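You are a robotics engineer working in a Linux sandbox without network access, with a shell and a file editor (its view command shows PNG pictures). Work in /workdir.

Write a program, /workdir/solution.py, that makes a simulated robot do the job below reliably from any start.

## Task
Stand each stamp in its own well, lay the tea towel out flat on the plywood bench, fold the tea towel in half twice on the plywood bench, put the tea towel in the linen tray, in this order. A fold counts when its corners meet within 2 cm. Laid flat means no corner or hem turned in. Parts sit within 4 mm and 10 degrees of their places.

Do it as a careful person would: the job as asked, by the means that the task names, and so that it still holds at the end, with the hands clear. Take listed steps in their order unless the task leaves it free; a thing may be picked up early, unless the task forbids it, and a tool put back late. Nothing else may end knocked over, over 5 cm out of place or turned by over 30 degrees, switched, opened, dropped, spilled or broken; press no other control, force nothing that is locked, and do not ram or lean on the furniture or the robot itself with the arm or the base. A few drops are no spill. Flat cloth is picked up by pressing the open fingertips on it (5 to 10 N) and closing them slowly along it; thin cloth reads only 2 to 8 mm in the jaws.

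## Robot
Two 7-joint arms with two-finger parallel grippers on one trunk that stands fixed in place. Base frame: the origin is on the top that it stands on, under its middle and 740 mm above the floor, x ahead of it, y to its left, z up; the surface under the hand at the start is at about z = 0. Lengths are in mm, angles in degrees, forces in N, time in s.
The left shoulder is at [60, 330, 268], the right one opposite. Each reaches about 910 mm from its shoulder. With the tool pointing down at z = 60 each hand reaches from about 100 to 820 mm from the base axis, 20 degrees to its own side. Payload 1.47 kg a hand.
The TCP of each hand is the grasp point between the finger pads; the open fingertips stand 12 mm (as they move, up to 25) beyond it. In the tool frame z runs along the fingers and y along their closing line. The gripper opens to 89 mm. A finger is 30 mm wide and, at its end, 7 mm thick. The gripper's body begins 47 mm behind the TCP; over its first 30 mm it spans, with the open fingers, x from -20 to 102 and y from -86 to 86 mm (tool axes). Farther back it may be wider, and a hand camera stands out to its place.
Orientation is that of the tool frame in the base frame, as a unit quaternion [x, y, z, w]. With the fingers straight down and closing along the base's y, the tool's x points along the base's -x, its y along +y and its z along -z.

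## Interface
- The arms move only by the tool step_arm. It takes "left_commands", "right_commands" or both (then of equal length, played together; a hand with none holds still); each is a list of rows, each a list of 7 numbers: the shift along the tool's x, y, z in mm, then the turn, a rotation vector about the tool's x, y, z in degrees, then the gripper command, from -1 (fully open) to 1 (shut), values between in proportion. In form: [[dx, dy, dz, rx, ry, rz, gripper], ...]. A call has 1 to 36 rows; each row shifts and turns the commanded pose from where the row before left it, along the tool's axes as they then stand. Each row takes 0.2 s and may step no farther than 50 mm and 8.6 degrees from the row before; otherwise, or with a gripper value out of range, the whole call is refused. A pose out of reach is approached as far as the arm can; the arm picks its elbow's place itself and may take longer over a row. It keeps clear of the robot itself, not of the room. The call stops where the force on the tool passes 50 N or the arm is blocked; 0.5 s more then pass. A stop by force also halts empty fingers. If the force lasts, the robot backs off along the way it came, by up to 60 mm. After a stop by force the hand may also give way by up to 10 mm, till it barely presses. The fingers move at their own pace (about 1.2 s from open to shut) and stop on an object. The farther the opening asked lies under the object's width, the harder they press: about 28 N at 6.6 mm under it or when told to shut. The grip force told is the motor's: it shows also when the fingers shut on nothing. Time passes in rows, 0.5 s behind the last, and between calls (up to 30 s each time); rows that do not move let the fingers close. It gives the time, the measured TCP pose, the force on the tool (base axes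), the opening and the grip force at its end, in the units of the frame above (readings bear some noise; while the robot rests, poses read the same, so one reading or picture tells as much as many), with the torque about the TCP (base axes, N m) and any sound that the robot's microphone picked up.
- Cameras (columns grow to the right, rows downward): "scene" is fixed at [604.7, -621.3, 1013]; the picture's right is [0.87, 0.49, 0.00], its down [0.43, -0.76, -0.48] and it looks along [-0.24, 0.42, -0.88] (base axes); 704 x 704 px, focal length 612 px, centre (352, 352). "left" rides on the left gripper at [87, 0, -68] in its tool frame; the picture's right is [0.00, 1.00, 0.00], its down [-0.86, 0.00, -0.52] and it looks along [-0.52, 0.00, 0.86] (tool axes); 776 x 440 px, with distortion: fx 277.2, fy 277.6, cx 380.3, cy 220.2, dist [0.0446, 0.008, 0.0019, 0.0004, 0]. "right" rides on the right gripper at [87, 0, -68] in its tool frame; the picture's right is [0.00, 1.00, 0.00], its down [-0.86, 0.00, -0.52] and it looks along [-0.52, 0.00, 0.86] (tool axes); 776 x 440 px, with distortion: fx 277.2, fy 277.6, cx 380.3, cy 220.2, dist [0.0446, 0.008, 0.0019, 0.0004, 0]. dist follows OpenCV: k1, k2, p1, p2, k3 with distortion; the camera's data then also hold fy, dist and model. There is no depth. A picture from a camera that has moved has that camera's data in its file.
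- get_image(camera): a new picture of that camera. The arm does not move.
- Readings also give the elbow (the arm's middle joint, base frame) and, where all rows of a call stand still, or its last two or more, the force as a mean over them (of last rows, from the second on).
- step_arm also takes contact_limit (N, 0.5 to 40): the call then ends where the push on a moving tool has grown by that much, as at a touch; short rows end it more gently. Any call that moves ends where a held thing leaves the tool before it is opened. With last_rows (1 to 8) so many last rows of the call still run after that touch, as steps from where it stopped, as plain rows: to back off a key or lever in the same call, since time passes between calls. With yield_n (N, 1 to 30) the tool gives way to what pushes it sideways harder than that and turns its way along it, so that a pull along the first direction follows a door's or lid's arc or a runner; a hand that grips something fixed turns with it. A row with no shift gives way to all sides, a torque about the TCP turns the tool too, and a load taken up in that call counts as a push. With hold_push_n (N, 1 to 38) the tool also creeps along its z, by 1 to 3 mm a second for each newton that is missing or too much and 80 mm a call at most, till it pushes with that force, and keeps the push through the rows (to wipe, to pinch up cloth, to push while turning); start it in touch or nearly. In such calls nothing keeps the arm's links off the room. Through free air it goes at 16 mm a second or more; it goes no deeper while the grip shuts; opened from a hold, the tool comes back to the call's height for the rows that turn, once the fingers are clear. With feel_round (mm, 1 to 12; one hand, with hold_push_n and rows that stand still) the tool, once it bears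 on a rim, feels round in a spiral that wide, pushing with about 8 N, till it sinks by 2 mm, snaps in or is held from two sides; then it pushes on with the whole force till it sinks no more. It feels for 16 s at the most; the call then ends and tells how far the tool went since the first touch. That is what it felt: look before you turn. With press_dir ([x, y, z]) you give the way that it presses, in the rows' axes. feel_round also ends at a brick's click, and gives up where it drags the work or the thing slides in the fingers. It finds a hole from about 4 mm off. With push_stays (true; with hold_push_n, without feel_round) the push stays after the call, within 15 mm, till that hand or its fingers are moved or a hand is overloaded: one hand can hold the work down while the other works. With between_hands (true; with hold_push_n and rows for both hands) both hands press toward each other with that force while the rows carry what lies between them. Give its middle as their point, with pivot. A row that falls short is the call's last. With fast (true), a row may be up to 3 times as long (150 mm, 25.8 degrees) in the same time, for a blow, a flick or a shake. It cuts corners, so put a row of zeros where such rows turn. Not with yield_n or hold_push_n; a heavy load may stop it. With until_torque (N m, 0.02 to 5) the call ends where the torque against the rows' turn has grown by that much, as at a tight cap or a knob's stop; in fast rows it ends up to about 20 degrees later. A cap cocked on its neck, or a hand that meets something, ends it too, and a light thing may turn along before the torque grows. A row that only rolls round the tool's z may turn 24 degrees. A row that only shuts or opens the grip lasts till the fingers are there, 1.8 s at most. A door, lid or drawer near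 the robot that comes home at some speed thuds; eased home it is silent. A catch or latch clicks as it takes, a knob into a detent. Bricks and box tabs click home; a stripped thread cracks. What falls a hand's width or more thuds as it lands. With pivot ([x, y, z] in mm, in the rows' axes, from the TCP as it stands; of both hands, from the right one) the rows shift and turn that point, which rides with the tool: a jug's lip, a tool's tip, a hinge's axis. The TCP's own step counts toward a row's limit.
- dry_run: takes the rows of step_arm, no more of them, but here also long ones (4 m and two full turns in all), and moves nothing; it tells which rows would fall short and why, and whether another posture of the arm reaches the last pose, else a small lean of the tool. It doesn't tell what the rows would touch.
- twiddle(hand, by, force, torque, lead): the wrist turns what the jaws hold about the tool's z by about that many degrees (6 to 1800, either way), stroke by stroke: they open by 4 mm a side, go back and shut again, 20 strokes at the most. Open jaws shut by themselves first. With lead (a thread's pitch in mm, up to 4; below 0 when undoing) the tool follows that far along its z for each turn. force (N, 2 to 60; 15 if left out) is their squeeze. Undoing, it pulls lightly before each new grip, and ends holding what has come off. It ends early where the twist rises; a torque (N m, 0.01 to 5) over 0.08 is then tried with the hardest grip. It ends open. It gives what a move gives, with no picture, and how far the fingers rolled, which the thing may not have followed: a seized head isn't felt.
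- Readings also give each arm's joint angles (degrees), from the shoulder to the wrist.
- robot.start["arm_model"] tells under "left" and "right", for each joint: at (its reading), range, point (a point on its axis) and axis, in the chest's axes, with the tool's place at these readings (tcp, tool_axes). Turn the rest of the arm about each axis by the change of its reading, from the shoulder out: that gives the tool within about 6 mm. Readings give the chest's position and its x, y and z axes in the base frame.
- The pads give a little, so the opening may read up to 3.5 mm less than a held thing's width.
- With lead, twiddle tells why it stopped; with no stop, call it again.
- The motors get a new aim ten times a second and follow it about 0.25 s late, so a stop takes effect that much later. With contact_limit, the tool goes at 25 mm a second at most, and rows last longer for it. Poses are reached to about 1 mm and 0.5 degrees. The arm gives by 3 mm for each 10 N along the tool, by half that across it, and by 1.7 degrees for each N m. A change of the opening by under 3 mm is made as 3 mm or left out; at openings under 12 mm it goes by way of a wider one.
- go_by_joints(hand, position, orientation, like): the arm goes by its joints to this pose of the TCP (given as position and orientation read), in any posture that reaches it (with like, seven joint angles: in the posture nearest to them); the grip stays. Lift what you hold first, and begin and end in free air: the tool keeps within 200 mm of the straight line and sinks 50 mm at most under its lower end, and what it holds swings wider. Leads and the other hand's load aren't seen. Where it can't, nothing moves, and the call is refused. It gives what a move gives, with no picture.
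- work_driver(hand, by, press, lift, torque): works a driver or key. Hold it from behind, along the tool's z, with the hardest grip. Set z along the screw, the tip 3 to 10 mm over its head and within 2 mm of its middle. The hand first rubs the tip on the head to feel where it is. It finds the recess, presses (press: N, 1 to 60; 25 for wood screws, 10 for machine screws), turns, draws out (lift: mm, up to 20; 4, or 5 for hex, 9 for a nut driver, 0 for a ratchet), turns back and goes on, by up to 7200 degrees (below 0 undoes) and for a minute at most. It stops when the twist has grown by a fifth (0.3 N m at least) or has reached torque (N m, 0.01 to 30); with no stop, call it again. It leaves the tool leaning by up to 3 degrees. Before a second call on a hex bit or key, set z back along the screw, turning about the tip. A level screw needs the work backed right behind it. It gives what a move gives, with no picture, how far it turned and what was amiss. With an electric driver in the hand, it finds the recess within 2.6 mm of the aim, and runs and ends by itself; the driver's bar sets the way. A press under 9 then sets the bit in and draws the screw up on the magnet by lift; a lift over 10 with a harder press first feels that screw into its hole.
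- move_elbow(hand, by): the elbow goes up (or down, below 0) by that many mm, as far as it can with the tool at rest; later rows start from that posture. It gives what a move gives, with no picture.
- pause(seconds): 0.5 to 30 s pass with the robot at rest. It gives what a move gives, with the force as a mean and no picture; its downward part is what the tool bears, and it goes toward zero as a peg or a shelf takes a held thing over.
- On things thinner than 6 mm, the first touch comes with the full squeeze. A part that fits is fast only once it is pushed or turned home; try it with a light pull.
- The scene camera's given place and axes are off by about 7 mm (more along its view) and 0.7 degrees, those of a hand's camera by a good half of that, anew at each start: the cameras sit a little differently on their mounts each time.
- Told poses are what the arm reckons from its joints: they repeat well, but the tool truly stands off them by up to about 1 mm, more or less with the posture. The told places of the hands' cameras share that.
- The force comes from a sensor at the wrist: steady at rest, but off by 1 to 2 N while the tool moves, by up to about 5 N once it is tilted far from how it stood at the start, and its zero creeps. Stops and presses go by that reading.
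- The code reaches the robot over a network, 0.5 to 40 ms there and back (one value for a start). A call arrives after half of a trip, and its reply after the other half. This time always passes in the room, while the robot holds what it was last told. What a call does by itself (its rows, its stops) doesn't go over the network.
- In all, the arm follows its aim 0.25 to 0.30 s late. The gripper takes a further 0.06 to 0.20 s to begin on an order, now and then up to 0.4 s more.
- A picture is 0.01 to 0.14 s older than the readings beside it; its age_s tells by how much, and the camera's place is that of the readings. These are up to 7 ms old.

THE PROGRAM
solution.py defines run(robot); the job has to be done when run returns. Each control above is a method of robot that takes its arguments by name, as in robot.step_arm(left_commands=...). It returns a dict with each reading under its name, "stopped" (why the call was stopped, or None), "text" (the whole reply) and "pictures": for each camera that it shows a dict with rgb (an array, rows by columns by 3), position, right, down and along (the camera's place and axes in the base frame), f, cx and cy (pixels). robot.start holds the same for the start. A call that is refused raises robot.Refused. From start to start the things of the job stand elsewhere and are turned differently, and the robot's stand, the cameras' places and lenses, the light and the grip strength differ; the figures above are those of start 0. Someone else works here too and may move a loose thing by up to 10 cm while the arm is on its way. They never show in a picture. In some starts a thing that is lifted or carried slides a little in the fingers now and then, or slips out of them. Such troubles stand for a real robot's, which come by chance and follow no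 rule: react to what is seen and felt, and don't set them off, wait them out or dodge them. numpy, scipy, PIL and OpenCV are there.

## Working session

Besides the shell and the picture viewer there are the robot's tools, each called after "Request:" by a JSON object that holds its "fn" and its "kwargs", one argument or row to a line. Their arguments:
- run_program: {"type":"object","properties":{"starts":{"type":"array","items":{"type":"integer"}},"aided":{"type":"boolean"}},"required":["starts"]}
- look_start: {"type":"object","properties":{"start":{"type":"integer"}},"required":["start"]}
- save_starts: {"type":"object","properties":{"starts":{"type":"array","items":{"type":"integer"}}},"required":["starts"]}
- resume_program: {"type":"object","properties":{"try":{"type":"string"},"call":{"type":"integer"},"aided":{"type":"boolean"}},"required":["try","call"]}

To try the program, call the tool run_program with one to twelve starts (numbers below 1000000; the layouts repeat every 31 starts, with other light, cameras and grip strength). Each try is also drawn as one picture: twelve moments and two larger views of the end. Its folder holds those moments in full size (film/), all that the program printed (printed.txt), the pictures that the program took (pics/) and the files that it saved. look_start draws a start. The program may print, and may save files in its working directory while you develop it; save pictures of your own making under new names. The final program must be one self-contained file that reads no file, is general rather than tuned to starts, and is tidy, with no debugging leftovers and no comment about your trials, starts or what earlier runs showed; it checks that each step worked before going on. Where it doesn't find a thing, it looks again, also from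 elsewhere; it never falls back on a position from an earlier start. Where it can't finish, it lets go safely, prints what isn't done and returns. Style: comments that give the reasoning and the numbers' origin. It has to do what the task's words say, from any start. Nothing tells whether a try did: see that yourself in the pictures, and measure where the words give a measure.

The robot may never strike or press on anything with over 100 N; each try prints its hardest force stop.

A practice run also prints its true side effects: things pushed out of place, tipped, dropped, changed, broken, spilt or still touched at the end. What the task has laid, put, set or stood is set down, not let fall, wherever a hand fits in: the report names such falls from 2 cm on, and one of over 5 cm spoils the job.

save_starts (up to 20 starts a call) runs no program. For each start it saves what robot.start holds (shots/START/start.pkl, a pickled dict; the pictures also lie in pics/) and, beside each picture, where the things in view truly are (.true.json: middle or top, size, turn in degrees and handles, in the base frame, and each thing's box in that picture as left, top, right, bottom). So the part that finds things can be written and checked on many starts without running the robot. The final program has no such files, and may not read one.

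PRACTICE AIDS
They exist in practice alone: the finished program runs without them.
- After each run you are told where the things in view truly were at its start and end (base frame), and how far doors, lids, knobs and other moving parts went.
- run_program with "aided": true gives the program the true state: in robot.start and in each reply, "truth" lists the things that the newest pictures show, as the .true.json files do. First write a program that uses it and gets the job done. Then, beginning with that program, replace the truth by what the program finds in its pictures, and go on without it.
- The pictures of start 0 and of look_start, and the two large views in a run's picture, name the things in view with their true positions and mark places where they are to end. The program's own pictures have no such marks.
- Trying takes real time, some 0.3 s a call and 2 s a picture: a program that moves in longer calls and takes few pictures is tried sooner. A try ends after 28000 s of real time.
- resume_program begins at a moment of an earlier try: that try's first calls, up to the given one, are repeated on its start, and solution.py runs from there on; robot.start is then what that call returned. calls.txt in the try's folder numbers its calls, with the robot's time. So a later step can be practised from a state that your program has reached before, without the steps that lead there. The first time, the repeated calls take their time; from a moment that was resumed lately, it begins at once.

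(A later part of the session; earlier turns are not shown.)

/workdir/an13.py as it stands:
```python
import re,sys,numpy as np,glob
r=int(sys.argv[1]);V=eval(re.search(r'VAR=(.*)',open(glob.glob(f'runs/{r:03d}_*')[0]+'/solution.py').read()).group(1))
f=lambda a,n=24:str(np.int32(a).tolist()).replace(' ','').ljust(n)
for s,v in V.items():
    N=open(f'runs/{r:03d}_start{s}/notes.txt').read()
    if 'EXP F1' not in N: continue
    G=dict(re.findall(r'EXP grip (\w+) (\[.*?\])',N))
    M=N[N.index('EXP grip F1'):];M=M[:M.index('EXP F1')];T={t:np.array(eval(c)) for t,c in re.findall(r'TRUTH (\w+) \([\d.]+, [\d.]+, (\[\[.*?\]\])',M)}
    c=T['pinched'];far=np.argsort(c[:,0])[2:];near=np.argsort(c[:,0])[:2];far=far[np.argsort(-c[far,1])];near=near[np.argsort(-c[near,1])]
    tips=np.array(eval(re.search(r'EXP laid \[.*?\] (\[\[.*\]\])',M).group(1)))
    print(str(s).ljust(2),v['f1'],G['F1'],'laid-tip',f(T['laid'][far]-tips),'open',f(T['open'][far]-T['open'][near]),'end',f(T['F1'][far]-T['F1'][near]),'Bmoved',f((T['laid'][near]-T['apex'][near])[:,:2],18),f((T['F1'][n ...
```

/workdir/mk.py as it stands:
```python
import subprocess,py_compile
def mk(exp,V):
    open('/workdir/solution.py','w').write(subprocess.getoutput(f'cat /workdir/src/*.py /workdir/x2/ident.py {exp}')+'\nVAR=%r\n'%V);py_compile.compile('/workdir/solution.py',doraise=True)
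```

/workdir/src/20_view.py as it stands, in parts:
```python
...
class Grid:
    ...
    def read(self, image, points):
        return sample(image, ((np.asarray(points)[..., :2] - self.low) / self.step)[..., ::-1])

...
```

View /workdir/v/a.jpg

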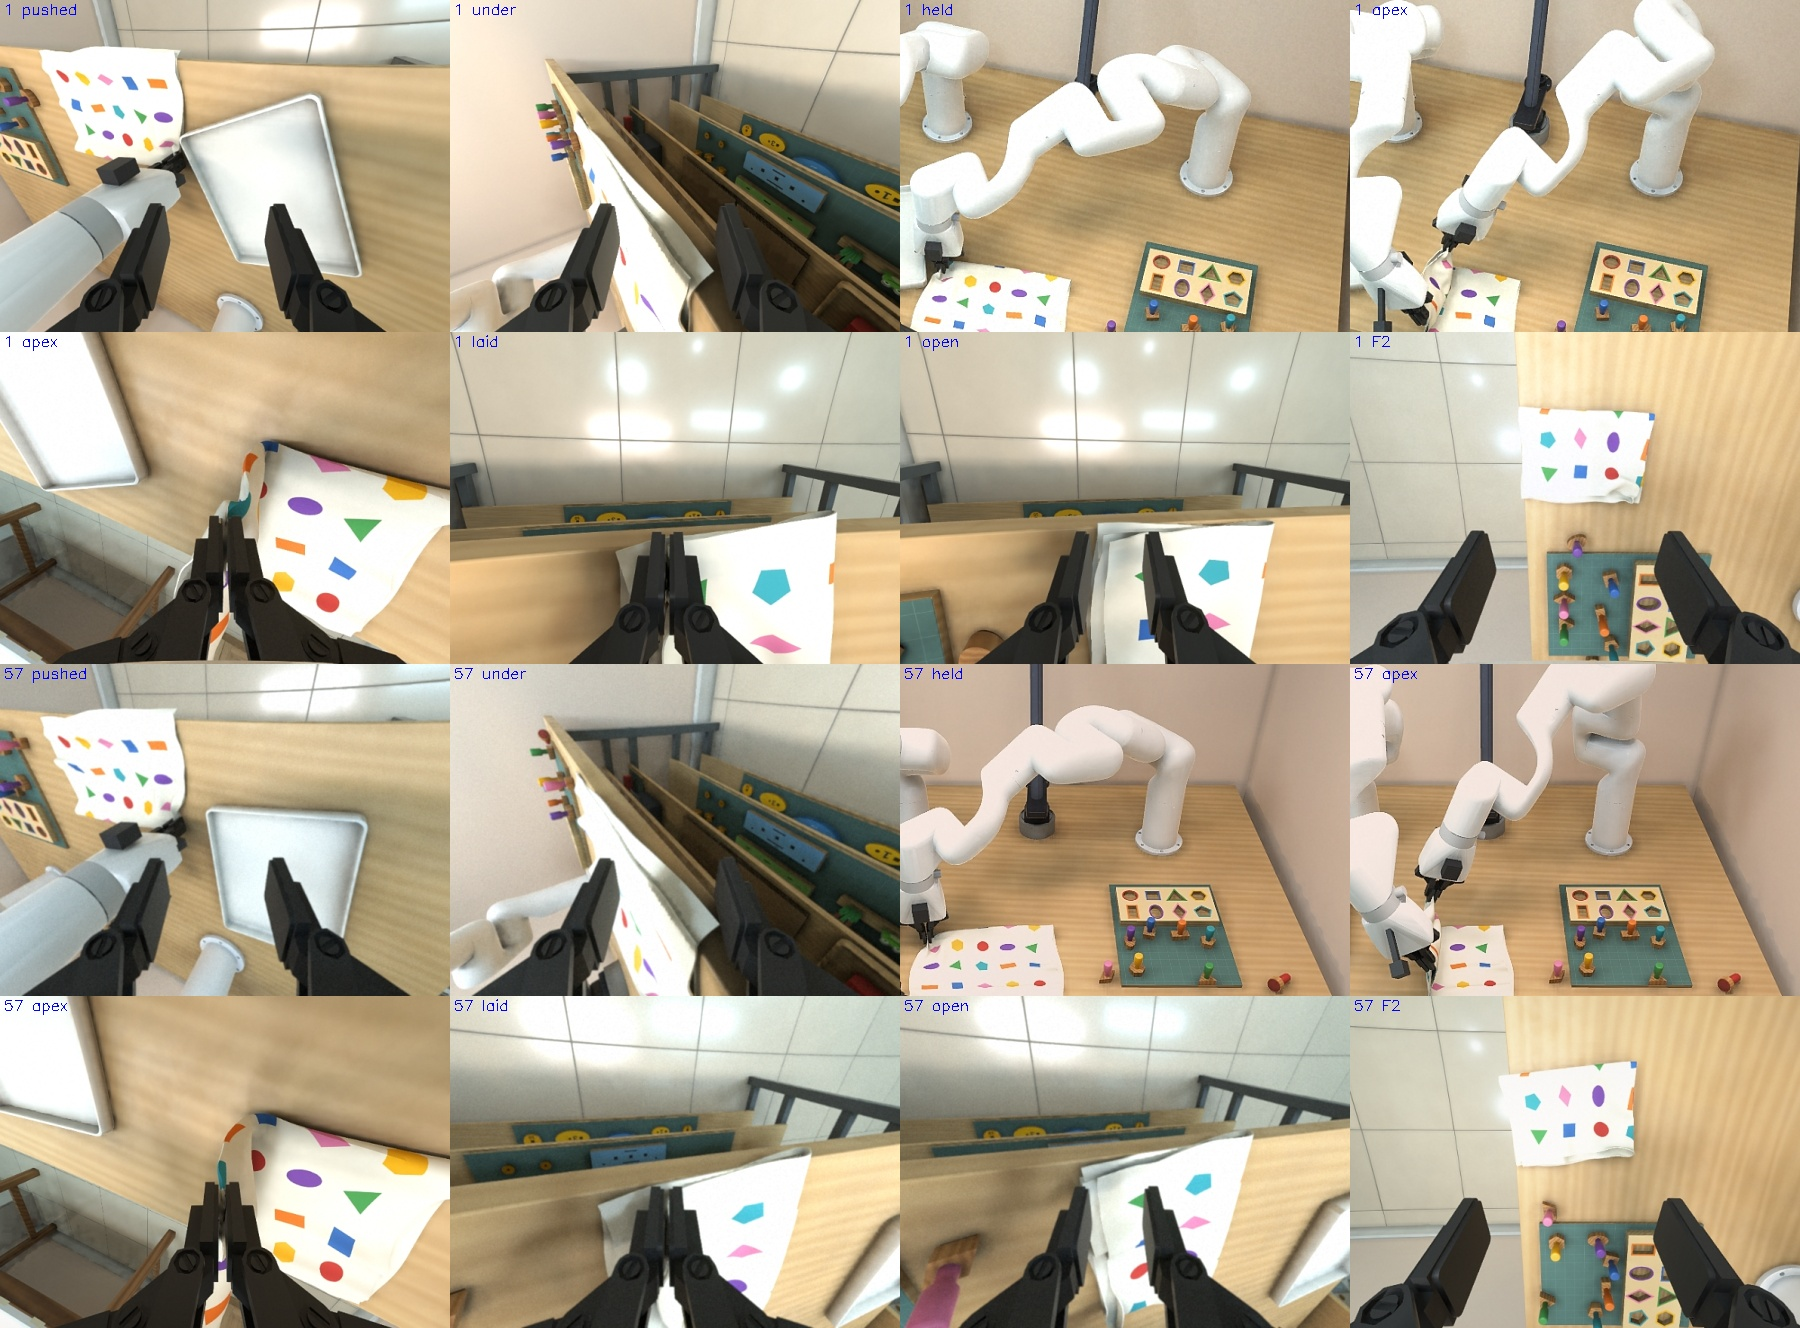

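```bash
cd /workdir && cat > an15.py <<'E'
import re,sys,numpy as np,glob
r=int(sys.argv[1])
f=lambda a,n=26:str(np.int32(np.round(a)).tolist()).replace(' ','').ljust(n)
for d in sorted(glob.glob(f'runs/{r:03d}_*'),key=lambda d:int(d.split('start')[1])):
    N=open(d+'/notes.txt').read()
    if 'EXP T ' not in N or (len(sys.argv)>2 and d.split('start')[1] not in sys.argv[2].split(',')): continue
    M=N[N.rindex('EXP grip F2'):];T=[(t,np.array(eval(c))) for t,c in re.findall(r'TRUTH (\w+) \([\d.]+, [\d.]+, (\[\[.*?\]\])',M)]
    c=T[0][1];held=np.argsort(c[:,1])[:2];low=np.argsort(c[:,1])[2:];print(d.split('start')[1]);last=None;p0=None
    for k,c in T:
        if k in('pinched','held','under') and p0 is None or last is not None and (c==last).all(): continue
        last=c;m=c[low].mean(0)*[1,1,0]
        if k=='apex': p0=m
        if k=='pushed': print('   ',k.ljust(7),'low',f(c[low]));continue
        print('   ',k.ljust(7),'held',f(c[held]-m),'low',f(c[low]-m),f(m-p0))
E
python an15.py 25 0,1,26,49,57; python an13.py 25 | cut -c1-200
```

```text
0
    pushed  low [[602,126,11],[608,127,1]]
    apex    held [[0,-162,146],[10,-155,135]] low [[0,-3,12],[0,3,0]]        [0,0,0]                   
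    laid    held [[-8,-25,36],[4,-27,25]]   low [[0,-2,8],[0,2,0]]         [0,12,0]                  
    laid    held [[-8,-25,37],[4,-27,25]]   low [[0,-2,8],[0,2,0]]         [0,12,0]                  
    open    held [[-4,-6,14],[15,7,2]]      low [[0,-2,2],[0,2,0]]         [5,10,0]                  
    pinched held [[-8,-12,14],[12,2,3]]     low [[0,-2,2],[0,2,0]]         [4,4,0]                   
    hang    held [[4,-16,35],[15,0,16]]     low [[1,-4,9],[-1,4,1]]        [-160,-382,0]             
    laid    held [[16,-24,15],[22,-1,8]]    low [[6,-5,8],[-6,5,5]]        [-156,-455,0]             
    open    held [[16,-24,16],[23,-1,8]]    low [[6,-5,8],[-6,5,5]]        [-155,-455,0]             
1
    pushed  low [[655,109,3],[648,110,1]] 
    apex    held [[8,-163,144],[4,-162,142]] low [[4,0,3],[-4,0,1]]         [0,0,0]                   
    laid    held [[0,-27,34],[-2,-27,29]]   low [[4,1,1],[-4,-1,1]]        [-3,10,0]                 
    open    held [[-5,-7,17],[-1,-3,10]]    low [[5,0,4],[-5,0,1]]         [2,12,0]                  
    pinched held [[-8,-18,15],[-1,-4,12]]   low [[6,0,4],[-6,0,1]]         [4,-2,0]                  
    hang    held [[-2,-18,39],[0,1,25]]     low [[6,1,12],[-6,-1,3]]       [-138,-301,0]             
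    laid    held [[16,-26,19],[6,-7,16]]    low [[9,2,7],[-9,-2,5]]        [-138,-370,0]             
    open    held [[18,-28,19],[6,-8,16]]    low [[8,2,7],[-8,-2,5]]        [-138,-370,0]             
26
    pushed  low [[594,53,1],[602,55,1]]   
    apex    held [[12,-165,146],[8,-163,142]] low [[-5,-1,1],[5,1,1]]        [0,0,0]                   
    laid    held [[2,-20,33],[-2,-22,27]]   low [[-6,-2,1],[6,2,2]]        [0,6,0]                   
    laid    held [[2,-20,34],[-2,-22,27]]   low [[-6,-2,1],[6,2,2]]        [0,6,0]                   
    open    held [[4,-10,12],[-4,-4,8]]     low [[-8,-2,1],[8,2,5]]        [2,18,0]                  
    pinched held [[0,-17,10],[-4,-3,8]]     low [[-8,-1,1],[8,1,4]]        [6,4,0]                   
    hang    held [[2,-18,32],[-4,2,16]]     low [[-10,0,1],[10,0,6]]       [-140,-340,0]             
    laid    held [[14,-30,13],[0,-7,13]]    low [[-12,1,5],[12,-1,6]]      [-154,-409,0]             
    open    held [[16,-32,12],[0,-8,13]]    low [[-12,0,5],[12,0,6]]       [-154,-408,0]             
49
    pushed  low [[552,132,7],[552,134,1]] 
    apex    held [[-2,-170,145],[18,-166,140]] low [[0,-2,7],[0,2,1]]         [0,0,0]                   
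    laid    held [[-10,-26,49],[10,-26,44]] low [[0,-1,7],[0,1,1]]         [0,0,0]                   
    laid    held [[-10,-26,48],[10,-26,43]] low [[0,-1,7],[0,1,1]]         [0,0,0]                   
    open    held [[0,-15,18],[22,-9,-3]]    low [[0,-1,5],[0,1,1]]         [1,0,0]                   
    pinched held [[-4,-16,18],[22,-10,-1]]  low [[0,0,5],[0,0,1]]          [0,-10,0]                 
    hang    held [[0,-16,35],[26,-14,14]]   low [[2,-7,6],[-2,7,1]]        [-150,-344,0]             
    laid    held [[10,-26,21],[32,-8,7]]    low [[6,-6,11],[-6,6,5]]       [-156,-415,0]             
    open    held [[10,-26,21],[34,-6,9]]    low [[6,-6,11],[-6,6,5]]       [-156,-415,0]             
57
    pushed  low [[598,56,3],[593,58,1]]   
    apex    held [[8,-172,144],[16,-172,142]] low [[2,0,1],[-2,0,1]]         [0,0,0]                   
    laid    held [[-5,-28,40],[4,-28,41]]   low [[4,0,5],[-4,0,1]]         [0,5,0]                   
    laid    held [[-5,-28,41],[4,-28,41]]   low [[4,0,5],[-4,0,1]]         [0,5,0]                   
    open    held [[-6,0,9],[1,-10,15]]      low [[6,0,6],[-6,0,1]]         [2,4,0]                   
    pinched held [[-7,-2,9],[2,-20,16]]     low [[6,0,7],[-6,0,1]]         [4,-8,0]                  
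    hang    held [[-6,-6,24],[-2,-27,14]]   low [[6,-5,15],[-6,5,18]]      [-132,-384,0]             
    laid    held [[-6,-6,12],[10,-22,17]]   low [[8,-2,10],[-8,2,5]]       [-153,-430,0]             
    open    held [[-6,-6,12],[10,-22,17]]   low [[8,-2,9],[-8,2,5]]        [-151,-428,0]             
    T       held [[-6,-6,12],[10,-24,17]]   low [[8,-2,10],[-8,2,5]]       [-151,-428,0]             
0  (10, 36, 0, 8, 8) [2.3, 3.2] laid-tip [[16,19,0],[15,-22,-3]]  open [[-8,-3,3],[-6,2,2]]     end [[-5,-1,12],[2,1,0]]     Bmoved [[11,0],[-8,-1]]   [[16,-2],[-7,-1]] 
1  (10, 36, 0, 8, 8) [2.3, 2.3] laid-tip [[16,21,-2],[16,-20,-2]] open [[7,-2,0],[-4,4,2]]      end [[6,-1,2],[-5,3,5]]      Bmoved [[-2,0],[11,-1]]   [[3,0],[15,0]]    
5  (10, 36, 0, 8, 8) [1.9, 2.9] laid-tip [[2,26,-4],[14,-21,-2]]  open [[-17,2,19],[-22,0,9]]   end [[-7,2,18],[-20,-1,15]]  Bmoved [[0,3],[27,1]]     [[1,1],[30,0]]    
18 (10, 36, 0, 8, 8) [3.2, 2.3] laid-tip [[16,18,-2],[15,-20,-3]] open [[0,-3,16],[8,4,0]]      end [[-2,-1,16],[9,3,0]]     Bmoved [[10,-1],[-2,-1]]  [[10,-1],[1,0]]   
22 (10, 36, 0, 8, 8) [2.4, 2.8] laid-tip [[1,20,-1],[17,-20,-2]]  open [[-1,-4,19],[-1,4,31]]   end [[5,-6,18],[4,2,39]]     Bmoved [[1,1],[9,2]]      [[1,2],[4,3]]     
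26 (10, 36, 0, 8, 8) [2.8, 2.3] laid-tip [[17,22,-2],[15,-16,-2]] open [[7,2,0],[-4,5,1]]       end [[8,3,1],[-5,4,2]]       Bmoved [[-1,0],[7,-1]]    [[1,0],[16,1]]    
30 (10, 36, 0, 8, 8) [2.6, 2.6] laid-tip [[17,19,-1],[1,-1,-3]]   open [[5,2,0],[-13,15,0]]     end [[8,1,0],[-13,15,2]]     Bmoved [[-1,0],[3,1]]     [[3,-1],[6,1]]    
31 (10, 36, 0, 8, 8) [3.1, 4.4] laid-tip [[16,17,3],[16,-19,-2]]  open [[-10,-4,4],[3,3,0]]     end [[-10,0,15],[6,1,0]]     Bmoved [[12,-2],[1,-2]]   [[17,-2],[5,-2]]  
32 (10, 36, 0, 8, 8) [4.4, 2.8] laid-tip [[14,17,-1],[16,-21,-2]] open [[6,-8,0],[-6,2,3]]      end [[6,-6,2],[-6,1,8]]      Bmoved [[-3,1],[10,0]]    [[2,1],[14,0]]    
36 (10, 36, 0, 8, 8) [2.3, 2.3] laid-tip [[16,21,-3],[-1,-3,-4]]  open [[8,2,0],[-35,12,1]]     end [[11,0,0],[-34,14,2]]    Bmoved [[-3,1],[4,12]]    [[1,0],[9,7]]     
49 (10, 36, 0, 8, 8) [2.5, 2.5] laid-tip [[16,17,-1],[14,-22,-3]] open [[-3,-3,3],[-3,1,2]]     end [[0,-3,7],[9,1,0]]       Bmoved [[9,-1],[-7,2]]    [[13,-2],[-8,1]]  
57 (10, 36, 0, 8, 8) [2.4, 2.4] laid-tip [[14,19,-3],[15,-20,-2]] open [[5,-3,0],[-6,2,3]]      end [[5,-2,2],[-8,0,4]]      Bmoved [[1,0],[10,-1]]    [[4,0],[16,0]]    
```

```bash
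cd /workdir && ls && wc -l src/*.py x2/e10.py m10.py && cat x2/e10.py && cat m10.py
```

```text
__pycache__
an10.py
an11.py
an12.py
an13.py
an14.py
an15.py
an3.py
an5.py
an6.py
an7.py
an8.py
an9.py
build.sh
bx.sh
cam.py
ctx.py
dev.py
f1.py
f2.py
fake.py
fit.py
fits.pkl
m10.py
m6.py
m7.py
m8.py
m9.py
mk.py
mkr.py
mont.py
mounts.pkl
pics
ref.npy
rel.py
runs
shots
show.py
solution.py
src
start0
t1.py
t2.py
t3.py
t4.py
t5.py
t6.py
t7.py
t8.py
t9.py
tab.py
v
v2.py
vf.py
vw.py
vw2.py
vy.py
vz.py
x
x2
     3 src/00_head.py
    36 src/05_debug.py
   101 src/10_geom.py
   166 src/20_view.py
   140 src/30_holder.py
   240 src/40_stamp.py
   181 src/50_arms.py
   389 src/60_stamps.py
   254 src/70_towel.py
   388 src/80_fold.py
    21 src/90_main.py
   180 x2/e10.py
     5 m10.py
  2104 total
def e_take(self,points,outward,yaws,w,thick,tail=-4):
    self.press({h:tip_pose(h,at_height(points[h]-outward*(tail+w/2),0.0),yaws[h],w,np.degrees(thick/w)*outward,level=True) for h in points})
    self.arms.grip({hand:0.0 for hand in points},hold_push_n=7)
    note("EXP grip",X['name'],[self.arms.width(h) for h in points])
    self.check_hold(1.0)
def e_ridges(self,points,yaws,w=45,f=7):
    self.press({h:tip_pose(h,at_height(points[h],0.0),yaws[h],w,level=True) for h in points})
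    self.arms.grip({hand:0.0 for hand in points},hold_push_n=f)
    note("EXP grip",X['name'],[self.arms.width(h) for h in points])
    self.check_hold(1.0)
def both(A,tag,hands):
    for h in hands: picture(A,h);tw(tag,mount=A.mount[h])
def e_let_go(self,outward):
    w,sweep,z=X['rel'];hands=list(self.yaws)
    note("EXP laid",[self.arms.width(h) for h in hands],[np.int32(self.arms.tip(h)).tolist() for h in hands])
    both(self.arms,"laid",hands[:X.get('pics',1)])
    self.arms.step({h:[changed(self.arms.pose(h),opening=w*k/3) for k in (1,2,3,3,3)] for h in hands});paths={}
    for hand in hands:
        p=self.arms.pose(hand);aside=p+[*sweep*outward,z,0,0,0,0]
        paths[hand]=[p+[*sweep*outward*.2,z,0,0,0,0],aside,changed(aside,up=30)]
    self.arms.move(paths,10.0);both(self.arms,"open",hands[:X.get('pics',1)]);self.yaws={}
def check_hold(self,least):
    snap(self.arms,"pinched",list(self.yaws)[-1])
    if min(self.arms.width(h) for h in self.yaws)<least: raise Trouble("no hold")
Cloth.take_ridges=e_ridges;Cloth.let_go=e_let_go;Cloth.check_hold=check_hold
def setup(name,**k):
    global CORNER_INSET
    X.update(dict(rel=(26,22,0),pics=1),name=name);X.update(k);CORNER_INSET=X.get('inset',17)
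def e_lane(self):
    tray_side=(self.tray[0]+turned(rectangle(*TRAY_SIZE),self.tray[1]))[:,1].max()
    return np.array([min(self.front-30,610)-215,min(max(-50,tray_side+TOWEL[1]/2+45),self.board_side-TOWEL[1]/2-25)])
TowelJob.lane=e_lane
def corners4(seen): return (np.array([seen.box_corner(a,l) for l in (1,-1)]) for a in (1,-1))
def own(): return np.array(TRUTH['tea towel']['own_corners'])
def pinch(self,pts,yaws,w,slow,f,tilt,again=False):
    C,A=self.cloth,self.arms;grips={h:tip_pose(h,at_height(pts[h],1.8*(X['name']=='F2')),yaws[h],w,tilt[i],level=True) for i,h in enumerate(pts)}
    if again:
        A.go({h:[changed(g,up=30)] for h,g in grips.items()});A.move({h:[changed(g,up=2)] for h,g in grips.items()},6.0,contact_limit=5);C.yaws=dict(yaws)
    else: C.press(grips)
    A.step({h:[A.pose(h)]*3 for h in pts},hold_push_n=f)
    if slow: A.step({h:[changed(A.pose(h),opening=o) for o in [*np.linspace(w,12,max(2,int((w-12)/slow)+1))[1:],0,0,0]] for h in pts},hold_push_n=f)
    else: A.grip({h:0.0 for h in pts},hold_push_n=f)
    note("EXP grip",X['name'],[A.width(h) for h in pts],(w,slow,f));both(A,"pinched",[LEFT])
def unpinch(self,w,o,f=5):
    A=self.arms;A.step({h:[A.pose(h)]*3 for h in SIDE},hold_push_n=f)
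    A.step({h:[changed(A.pose(h),opening=k)+[*o*(k-4)/2,0,0,0,0,0] for k in [*np.linspace(12,w,int((w-12)/5)+1),w,w]] for h in SIDE},hold_push_n=f)
    both(A,"open",[LEFT]);A.move({h:[changed(A.pose(h),up=30)] for h in SIDE},10.0);self.cloth.yaws={}
def fold_under(self,whole,held,release,xh,y,back,bias,tilt,low,lower):
    C,A=self.cloth,self.arms;tips=C.tips();span=np.linalg.norm(tips[0]-tips[1]);L=whole-held;top=L+12
    start,bar=tips.mean(0),C.bar;edge=np.array([self.front,y]);turn=nearest(90-bar,0);way=L+self.front-xh-13
    C.lead([(pair_at(start+(edge+[30,0]-start)*s,bar+turn*t,span),z,turned(tilt,turn*t)) for s,t,z in ((0,0,50),(.1,.2,top*.4),(.3,.55,top*.75),(.6,.9,top*.95),(1,1,top))],30.0);tilt=turned(tilt,turn)
    pass
    C.lead([(pair_at(edge-[b,0],90,span),z,tilt) for b,z in ((-30,top-75),(80,top-130),(way-110,75),(way,50))],20.0)
    half=whole/2-held;fold=xh-whole/2
    C.lead([(pair_at([fold+k*half,y],90,span),z*half,tilt) for k,z in ((-.45,.6),(-.1,.9),(0.05,.93))],18.0);both(A,"apex",[LEFT,RIGHT])
    n,b=lower();o=heading(b-90);T=pair_at(n-o*(held-2-bias),b,span);S=C.tips();note("EXP aim",T.tolist())
    C.lead([(S+(T-S)*k+o*e,low+(half*.93-low)*z,tilt) for k,z,e in ((.25,.88,0),(.6,.52,0),(.85,.25,0))],18.0)
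    C.lead([(T+o*back,low+12,tilt),(T+o*back*.6,low+3,tilt),(T,low,tilt)],8.0);note("EXP laid",[A.width(h) for h in SIDE],np.int32([A.tip(h) for h in SIDE]).tolist());both(A,"laid",[LEFT,RIGHT])
    release(o)
def f1(self,seen,d,w,slow,f,back):
    far,near=corners4(seen);bar=bearing(far[0]-far[1]);o=heading(bar-90);inset=20
    c=own();low=np.argsort(c[:,0])[:2];note("EXP far",far.tolist())
    pts=far+np.outer([-1,1],heading(bar))*inset-o*(d+w/2)
    for k in range(2):
        pinch(self,dict(zip(SIDE,pts)),{LEFT:nearest(bar+180,-90),RIGHT:nearest(bar,-270)},w,slow,f,np.zeros((2,2)),k)
        if min(self.arms.width(h) for h in SIDE)>1: break
        unpinch(self,w,0*o)
    def lower():
        n=own()[low,:2];n=n[np.argsort(-n[:,1])];return n.mean(0),bearing(n[0]-n[1])
    fold_under(self,422,45,lambda o:unpinch(self,w,o),self.front-14,self.lane()[1],back,7,np.zeros((2,2)),6,lower)
def ext(w): return 12+(TIP-11.5)*np.sqrt(max(1-(w/WIDE)**2,0))
def lever(A,h,o):
    F=A.force(h);M=np.array(A.now[h+'_torque'])*1000;tip=tool_axes(A.pose(h))[:,2]*ext(A.width(h))
    M=M-np.cross(tip,F);return round(float(-M@np.cross([0,0,1],[*o,0])/F[2]),1),round(F[2],1),round(float(F[:2]@o),1)
def rolled(p0,o,w,turn,up):
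    axes=tool_axes(p0);side=-np.sign(axes[:2,1]@o);anchor=p0[:3]+axes@[0,side*p0[6]/2,ext(p0[6])]+[0,0,up]
    axes=spin(np.cross([0,0,1],[*o,0])*turn)@axes
    return pose_of(anchor-axes@[0,side*w/2,ext(w)],axes,p0[3],w)
def push(self,edges,o,yaws,w,over,tilt,again=False,rock=False,f=7,h=3.3):
    C,A=self.cloth,self.arms;H=list(edges)
    hh=h;lift=lambda v:over*ramp(w-v,6,20)
    phi=lambda v:np.degrees(np.arcsin((hh+lift(v))/(max(v,9)+7)))
    grips={h:tip_pose(h,at_height(edges[h]-o*(w/2-5),2.0),yaws[h],w,tilt[i]+phi(w)*o,level=True) for i,h in enumerate(H)}
    if again:
        A.go({h:[changed(g,up=30)] for h,g in grips.items()});A.move({h:[changed(g,up=0)] for h,g in grips.items()},6.0,contact_limit=5);C.yaws=dict(yaws)
    else: C.press(grips)
    A.step({h:[A.pose(h)]*4 for h in H},hold_push_n=f)
    note("EXP level",[lever(A,h,o) for h in H],[A.pose(h)[3:6]-grips[h][3:6] for h in H])
    if rock:
        for t in (-1,.5,1,.5,-1):
            A.step({h:[rolled(A.pose(h),o,w,t,0)]*4 for h in H},hold_push_n=f);note("EXP rock",t,[lever(A,h,o) for h in H],A.pose(H[0])[2:6])
    ws=np.linspace(w,12,int((w-12)/3.2)+1);n=(len(ws)+1)//3
    for part in (ws[:n+1],ws[n:2*n+1],[*ws[2*n:],8.0]):
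        v0=part[0];paths={h:[changed(rolled(changed(A.pose(h),opening=v0),o,v,phi(v)-phi(v0),lift(v)-lift(v0)),opening=v*(v>10)) for v in part[1:] for _ in (0,1)] for h in H}
        e=A.step({h:p+p[-1:] for h,p in paths.items()},hold_push_n=f);note("EXP shut",[A.width(h) for h in H],[lever(A,h,o) for h in H],e or '')
    A.grip({h:0.0 for h in H});note("EXP grip",X['name'],[A.width(h) for h in H],(w,over));both(A,"pinched",[LEFT])
def unpush(self,w,o,f=4):
    A=self.arms;H=list(self.cloth.yaws);A.step({h:[A.pose(h)]*3 for h in H},hold_push_n=f)
    A.step({h:[rolled(changed(A.pose(h),opening=5),o,k,0,0) for k in [*np.linspace(12,w,int((w-12)/5)+1),w,w]] for h in H},hold_push_n=f)
    both(A,"open",[LEFT]);A.move({h:[changed(A.pose(h),up=30)] for h in H},10.0);self.cloth.yaws={}
def corner_pair(side):
    c=own();i=np.argsort(-side*c[:,1])[:2];return i,c[i]
def lower_finger(anchor,o,lean,w,yaw):
    axes=spin(np.cross([0,0,1],[*o,0])*lean)@tool_axes(pose([0,0,0],yaw,0));side=np.sign(axes[:2,1]@o)
    return pose_of(anchor-axes@[0,side*w/2,ext(w)],axes,yaw,w)
def f2(self,seen,lean,bite,over,low,leanL,rel):
    C,A=self.cloth,self.arms;far,near=corners4(seen);held,a=corner_pair(-1);lowi,_=corner_pair(1);m=a.mean(0)[:2]
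    bar=bearing(m-near[1]);along=heading(bar);o=heading(bar-90)
    push(self,{LEFT:near[1]+along*16},o,{LEFT:nearest(bar,-360)},44,0.5,np.zeros((2,2)),h=3.0)
    if A.width(LEFT)<1: raise Trouble("spine not held")
    t=A.tip(LEFT)[:2];centre=(far.mean(0)+near.mean(0))/2-o*80;th=np.degrees((self.front+over-m[0])/231);yl=C.yaws[LEFT]
    A.go({LEFT:[tip_pose(LEFT,at_height(centre+turned(t-centre,th*k),8),yl+th*k,0) for k in (0,.5,1)]},5.0);yl+=th
    A.go({RIGHT:[pose([self.front-60,m[1]-170,230],-180,56,0,-25)]});picture(A,RIGHT);tw("pushed",mount=A.mount[RIGHT]);picture(A,"scene");tw("pushed")
    a=own()[held,:2];n=own()[lowi,:2].mean(0);m=a.mean(0);d=bearing(n-m);o=heading(d-180);along=heading(d-90);yaw=nearest(d+90,-180)
    say("EXP pushed",round(th,1),np.int32(a-[self.front,m[1]]).tolist(),np.int32(own()[held,2]),round(d,1),gaps()[:2])
    P=lambda x,y,z,w:lower_finger(np.array([x,y,z]),o,lean,w,yaw);x=self.front+27
    A.go({RIGHT:[P(x,m[1]-16,60,56),P(x,m[1]-16,-26,56)]},25.0)
    e=A.move({RIGHT:[P(x-22,m[1]-16,-26,56)]},3.0,contact_limit=4);x+=A.pose(RIGHT)[0]-P(x,m[1]-16,-26,56)[0];note("EXP touch",x-self.front,e,A.force(RIGHT));x+=3
    y=m[1]+bite;A.go({RIGHT:[P(x,m[1]-16,-26,56),P(x,y,-26,56)]},8.0);snap(A,"under",RIGHT)
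    A.move({RIGHT:[P(x,y,-1,30),P(x,y,0,12),changed(P(x,y,0,4),opening=0)]},4.0);A.grip({RIGHT:0.0});snap(A,"held",RIGHT);picture(A,"scene");tw("held")
    ax=tool_axes(A.pose(RIGHT));inj=(own()[held]-A.tip(RIGHT))@ax;say("EXP face",(lean,bite,over),A.width(RIGHT),A.width(LEFT),np.int32(inj).tolist(),round(x-self.front,1))
    if A.width(RIGHT)<1: C.yaws[RIGHT]=yaw;raise Trouble("corner not held")
    S=C.tips();b=-inj[:,2].mean();side=inj[:,0].mean()
    def aim():
        n=own()[lowi,:2].mean(0);r=n+o*(b+low-12)-along*side
        q=(S[0]-S[1])@along;return np.array([r+along*q+o*(30-b),r])
    T=aim();top=np.linalg.norm(T-S,axis=1).mean()/2;C.yaws={LEFT:yl,RIGHT:yaw}
    def go(T,way):
        A.go({h:[tip_pose(h,at_height(S[i]+(T[i]-S[i])*s,z0+top*z),C.yaws[h],0,o*l[i]) for s,z,z0,*l in way] for i,h in enumerate(SIDE)},14.0)
    go(T,((.01,.08,6,0,lean-3),(.08,.25,6,-5,45),(.22,.52,6,-12,38),(.4,.83,6,-20,30),(.5,.9,8,-22,25)));both(A,"apex",[LEFT,RIGHT]);picture(A,"scene");tw("apex")
    say("EXP apex",A.width(RIGHT),np.int32((own()[held]-A.tip(RIGHT))@tool_axes(A.pose(RIGHT))).tolist())
    T=aim();go(T,((.6,.85,10,-25,15),(.8,.5,10,-25,0),(.95,.15,low,-leanL,-15),(1,0,low,-leanL,-20)))
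    note("EXP lean",[A.pose(h)[3:6] for h in SIDE]);setup('F2',rel=rel,pics=2);C.let_go(-o)
def drag_in(self,seen,w,high):
    C,A=self.cloth,self.arms
    middle,yaw,size=seen.box;e=0;o=heading(yaw-90-90*e);depth=size[1-e]
    edge=middle+o*(seen.reach(middle+o*(depth/2-20),o,20)+depth/2-20);hold=nearest(bearing(o)-90,-220)
    e_take(C,{RIGHT:edge},o,{RIGHT:hold},w,5.4,-5)
    o1=heading(self.tray[1]-90);arm=100;p0=A.tip(RIGHT)[:2]-arm*o;p1=self.tray[0]+o1*(64-arm);L=np.linalg.norm(p1-p0)
    t=np.linspace(0,1,25)[:,None];m0,m1=o*L*.8,o1*L*1.3
    P=(2*t**3-3*t**2+1)*p0+(t**3-2*t**2+t)*m0+(3*t**2-2*t**3)*p1+(t**3-t**2)*m1
    D=unit((6*t**2-6*t)*(p0-p1)+(3*t**2-4*t+1)*m0+(3*t**2-2*t)*m1);G=P+arm*D
    s=(G-self.tray[0])@o1
    z=np.interp(s,[-215,-150,-75,20,64],[14,high,high,26,14]);z[0]=14
    turn=np.unwrap(np.radians([bearing(o)]+[bearing(d) for d in D]));turn=np.degrees(turn[1:]-turn[0])
    path=[tip_pose(RIGHT,at_height(g,k),hold+d,0) for g,k,d in zip(G,z,turn)]
    i=int(np.argmax(s>-50));A.go({RIGHT:path[:i]},16.0);snap(A,"hang","scene");A.go({RIGHT:path[i:]},16.0)
    C.let_go(np.zeros(2))
def e_run(self):
    self.find_tray();point=np.array([400.0,-80.0])
    for n in range(7):
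        try:
            seen=self.look(point,"S");lane,t=self.lane(),TRUTH.get("tea towel");sh=find_sheet(seen.shapes,np.ones(35,bool))
            note("EXP seen",round(seen.flatness(),1),t and (t["lies_open"],gaps()),sh and (sh.face,round(sh.yaw)),lane,self.front)
            if seen.flatness()<14 or t['lies_open']>.985: break
            setup('clean',inset=25);end,(pair,cell)=self.clean_end(seen),self.open_column(seen)
            if end:
                points,yaws=share_out(end[0],lane-[TOWEL[0]/2,0]);e_take(self.cloth,points,end[1],yaws,38,1.8)
                self.turn_over(TOWEL[0]-20)
            elif pair:
                note("EXP dirty",cell);setup('dirty',rel=(30,0,0))
                self.cloth.take_ridges(*share_out(pair,lane-[150,0]))
                self.turn_over(TOWEL[0]/2+abs(SPOTS[cell,0])-10,280)
            else:
                note("EXP tug");setup('tug',rel=(30,0,0));self.tug(seen);point=seen.box[0];continue
            point=lane
        except Trouble as trouble:
            note("EXP trouble",str(trouble)[:80]);self.cloth.give_up_hold(self.lane()-[120,0])
    if TRUTH['tea towel']['lies_open']<.97: return
    try:
        say("EXP flat",gaps(),np.int32(own()[:,2]))
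        setup('F1');f1(self,seen,*X['f1'])
        seen=self.look(self.lane(),"F1",self.front-130,420);say("EXP F1",np.int32(seen.box[2]),gaps()[:2])
        setup('F2');f2(self,seen,*X['f2']);p=self.cloth.tips().mean(0)-[0,70]
        seen=self.look(p,"F2",p[0],380);say("EXP F2",np.int32(seen.box[2]),gaps())
        setup('T',rel=(30,0,0));drag_in(self,seen,*X['t'])
        self.cloth.park([RIGHT]);self.look_down(RIGHT,self.tray[0],-90);tw("T",top=self.tray[0]);say("EXP T",gaps())
    except Trouble as trouble:
        say("EXP trouble",str(trouble)[:80]);snap(self.arms,"trouble","scene");self.cloth.give_up_hold(self.lane())
TowelJob.run=e_run
from mk import mk
L=[0,1,5,18,22,26,30,31,32,36,49,57];V={}
for i,s in enumerate(L):
    V[s]=dict(f1=(10,36,0,8,8),f2=([50,60][i%2],[17,22][i//2%2],[30,36,30][i%3],[12,20][i//6],20,(30,24,0)),t=([60,68][i%2],50))
mk('x2/e10.py',V);print(L)
```

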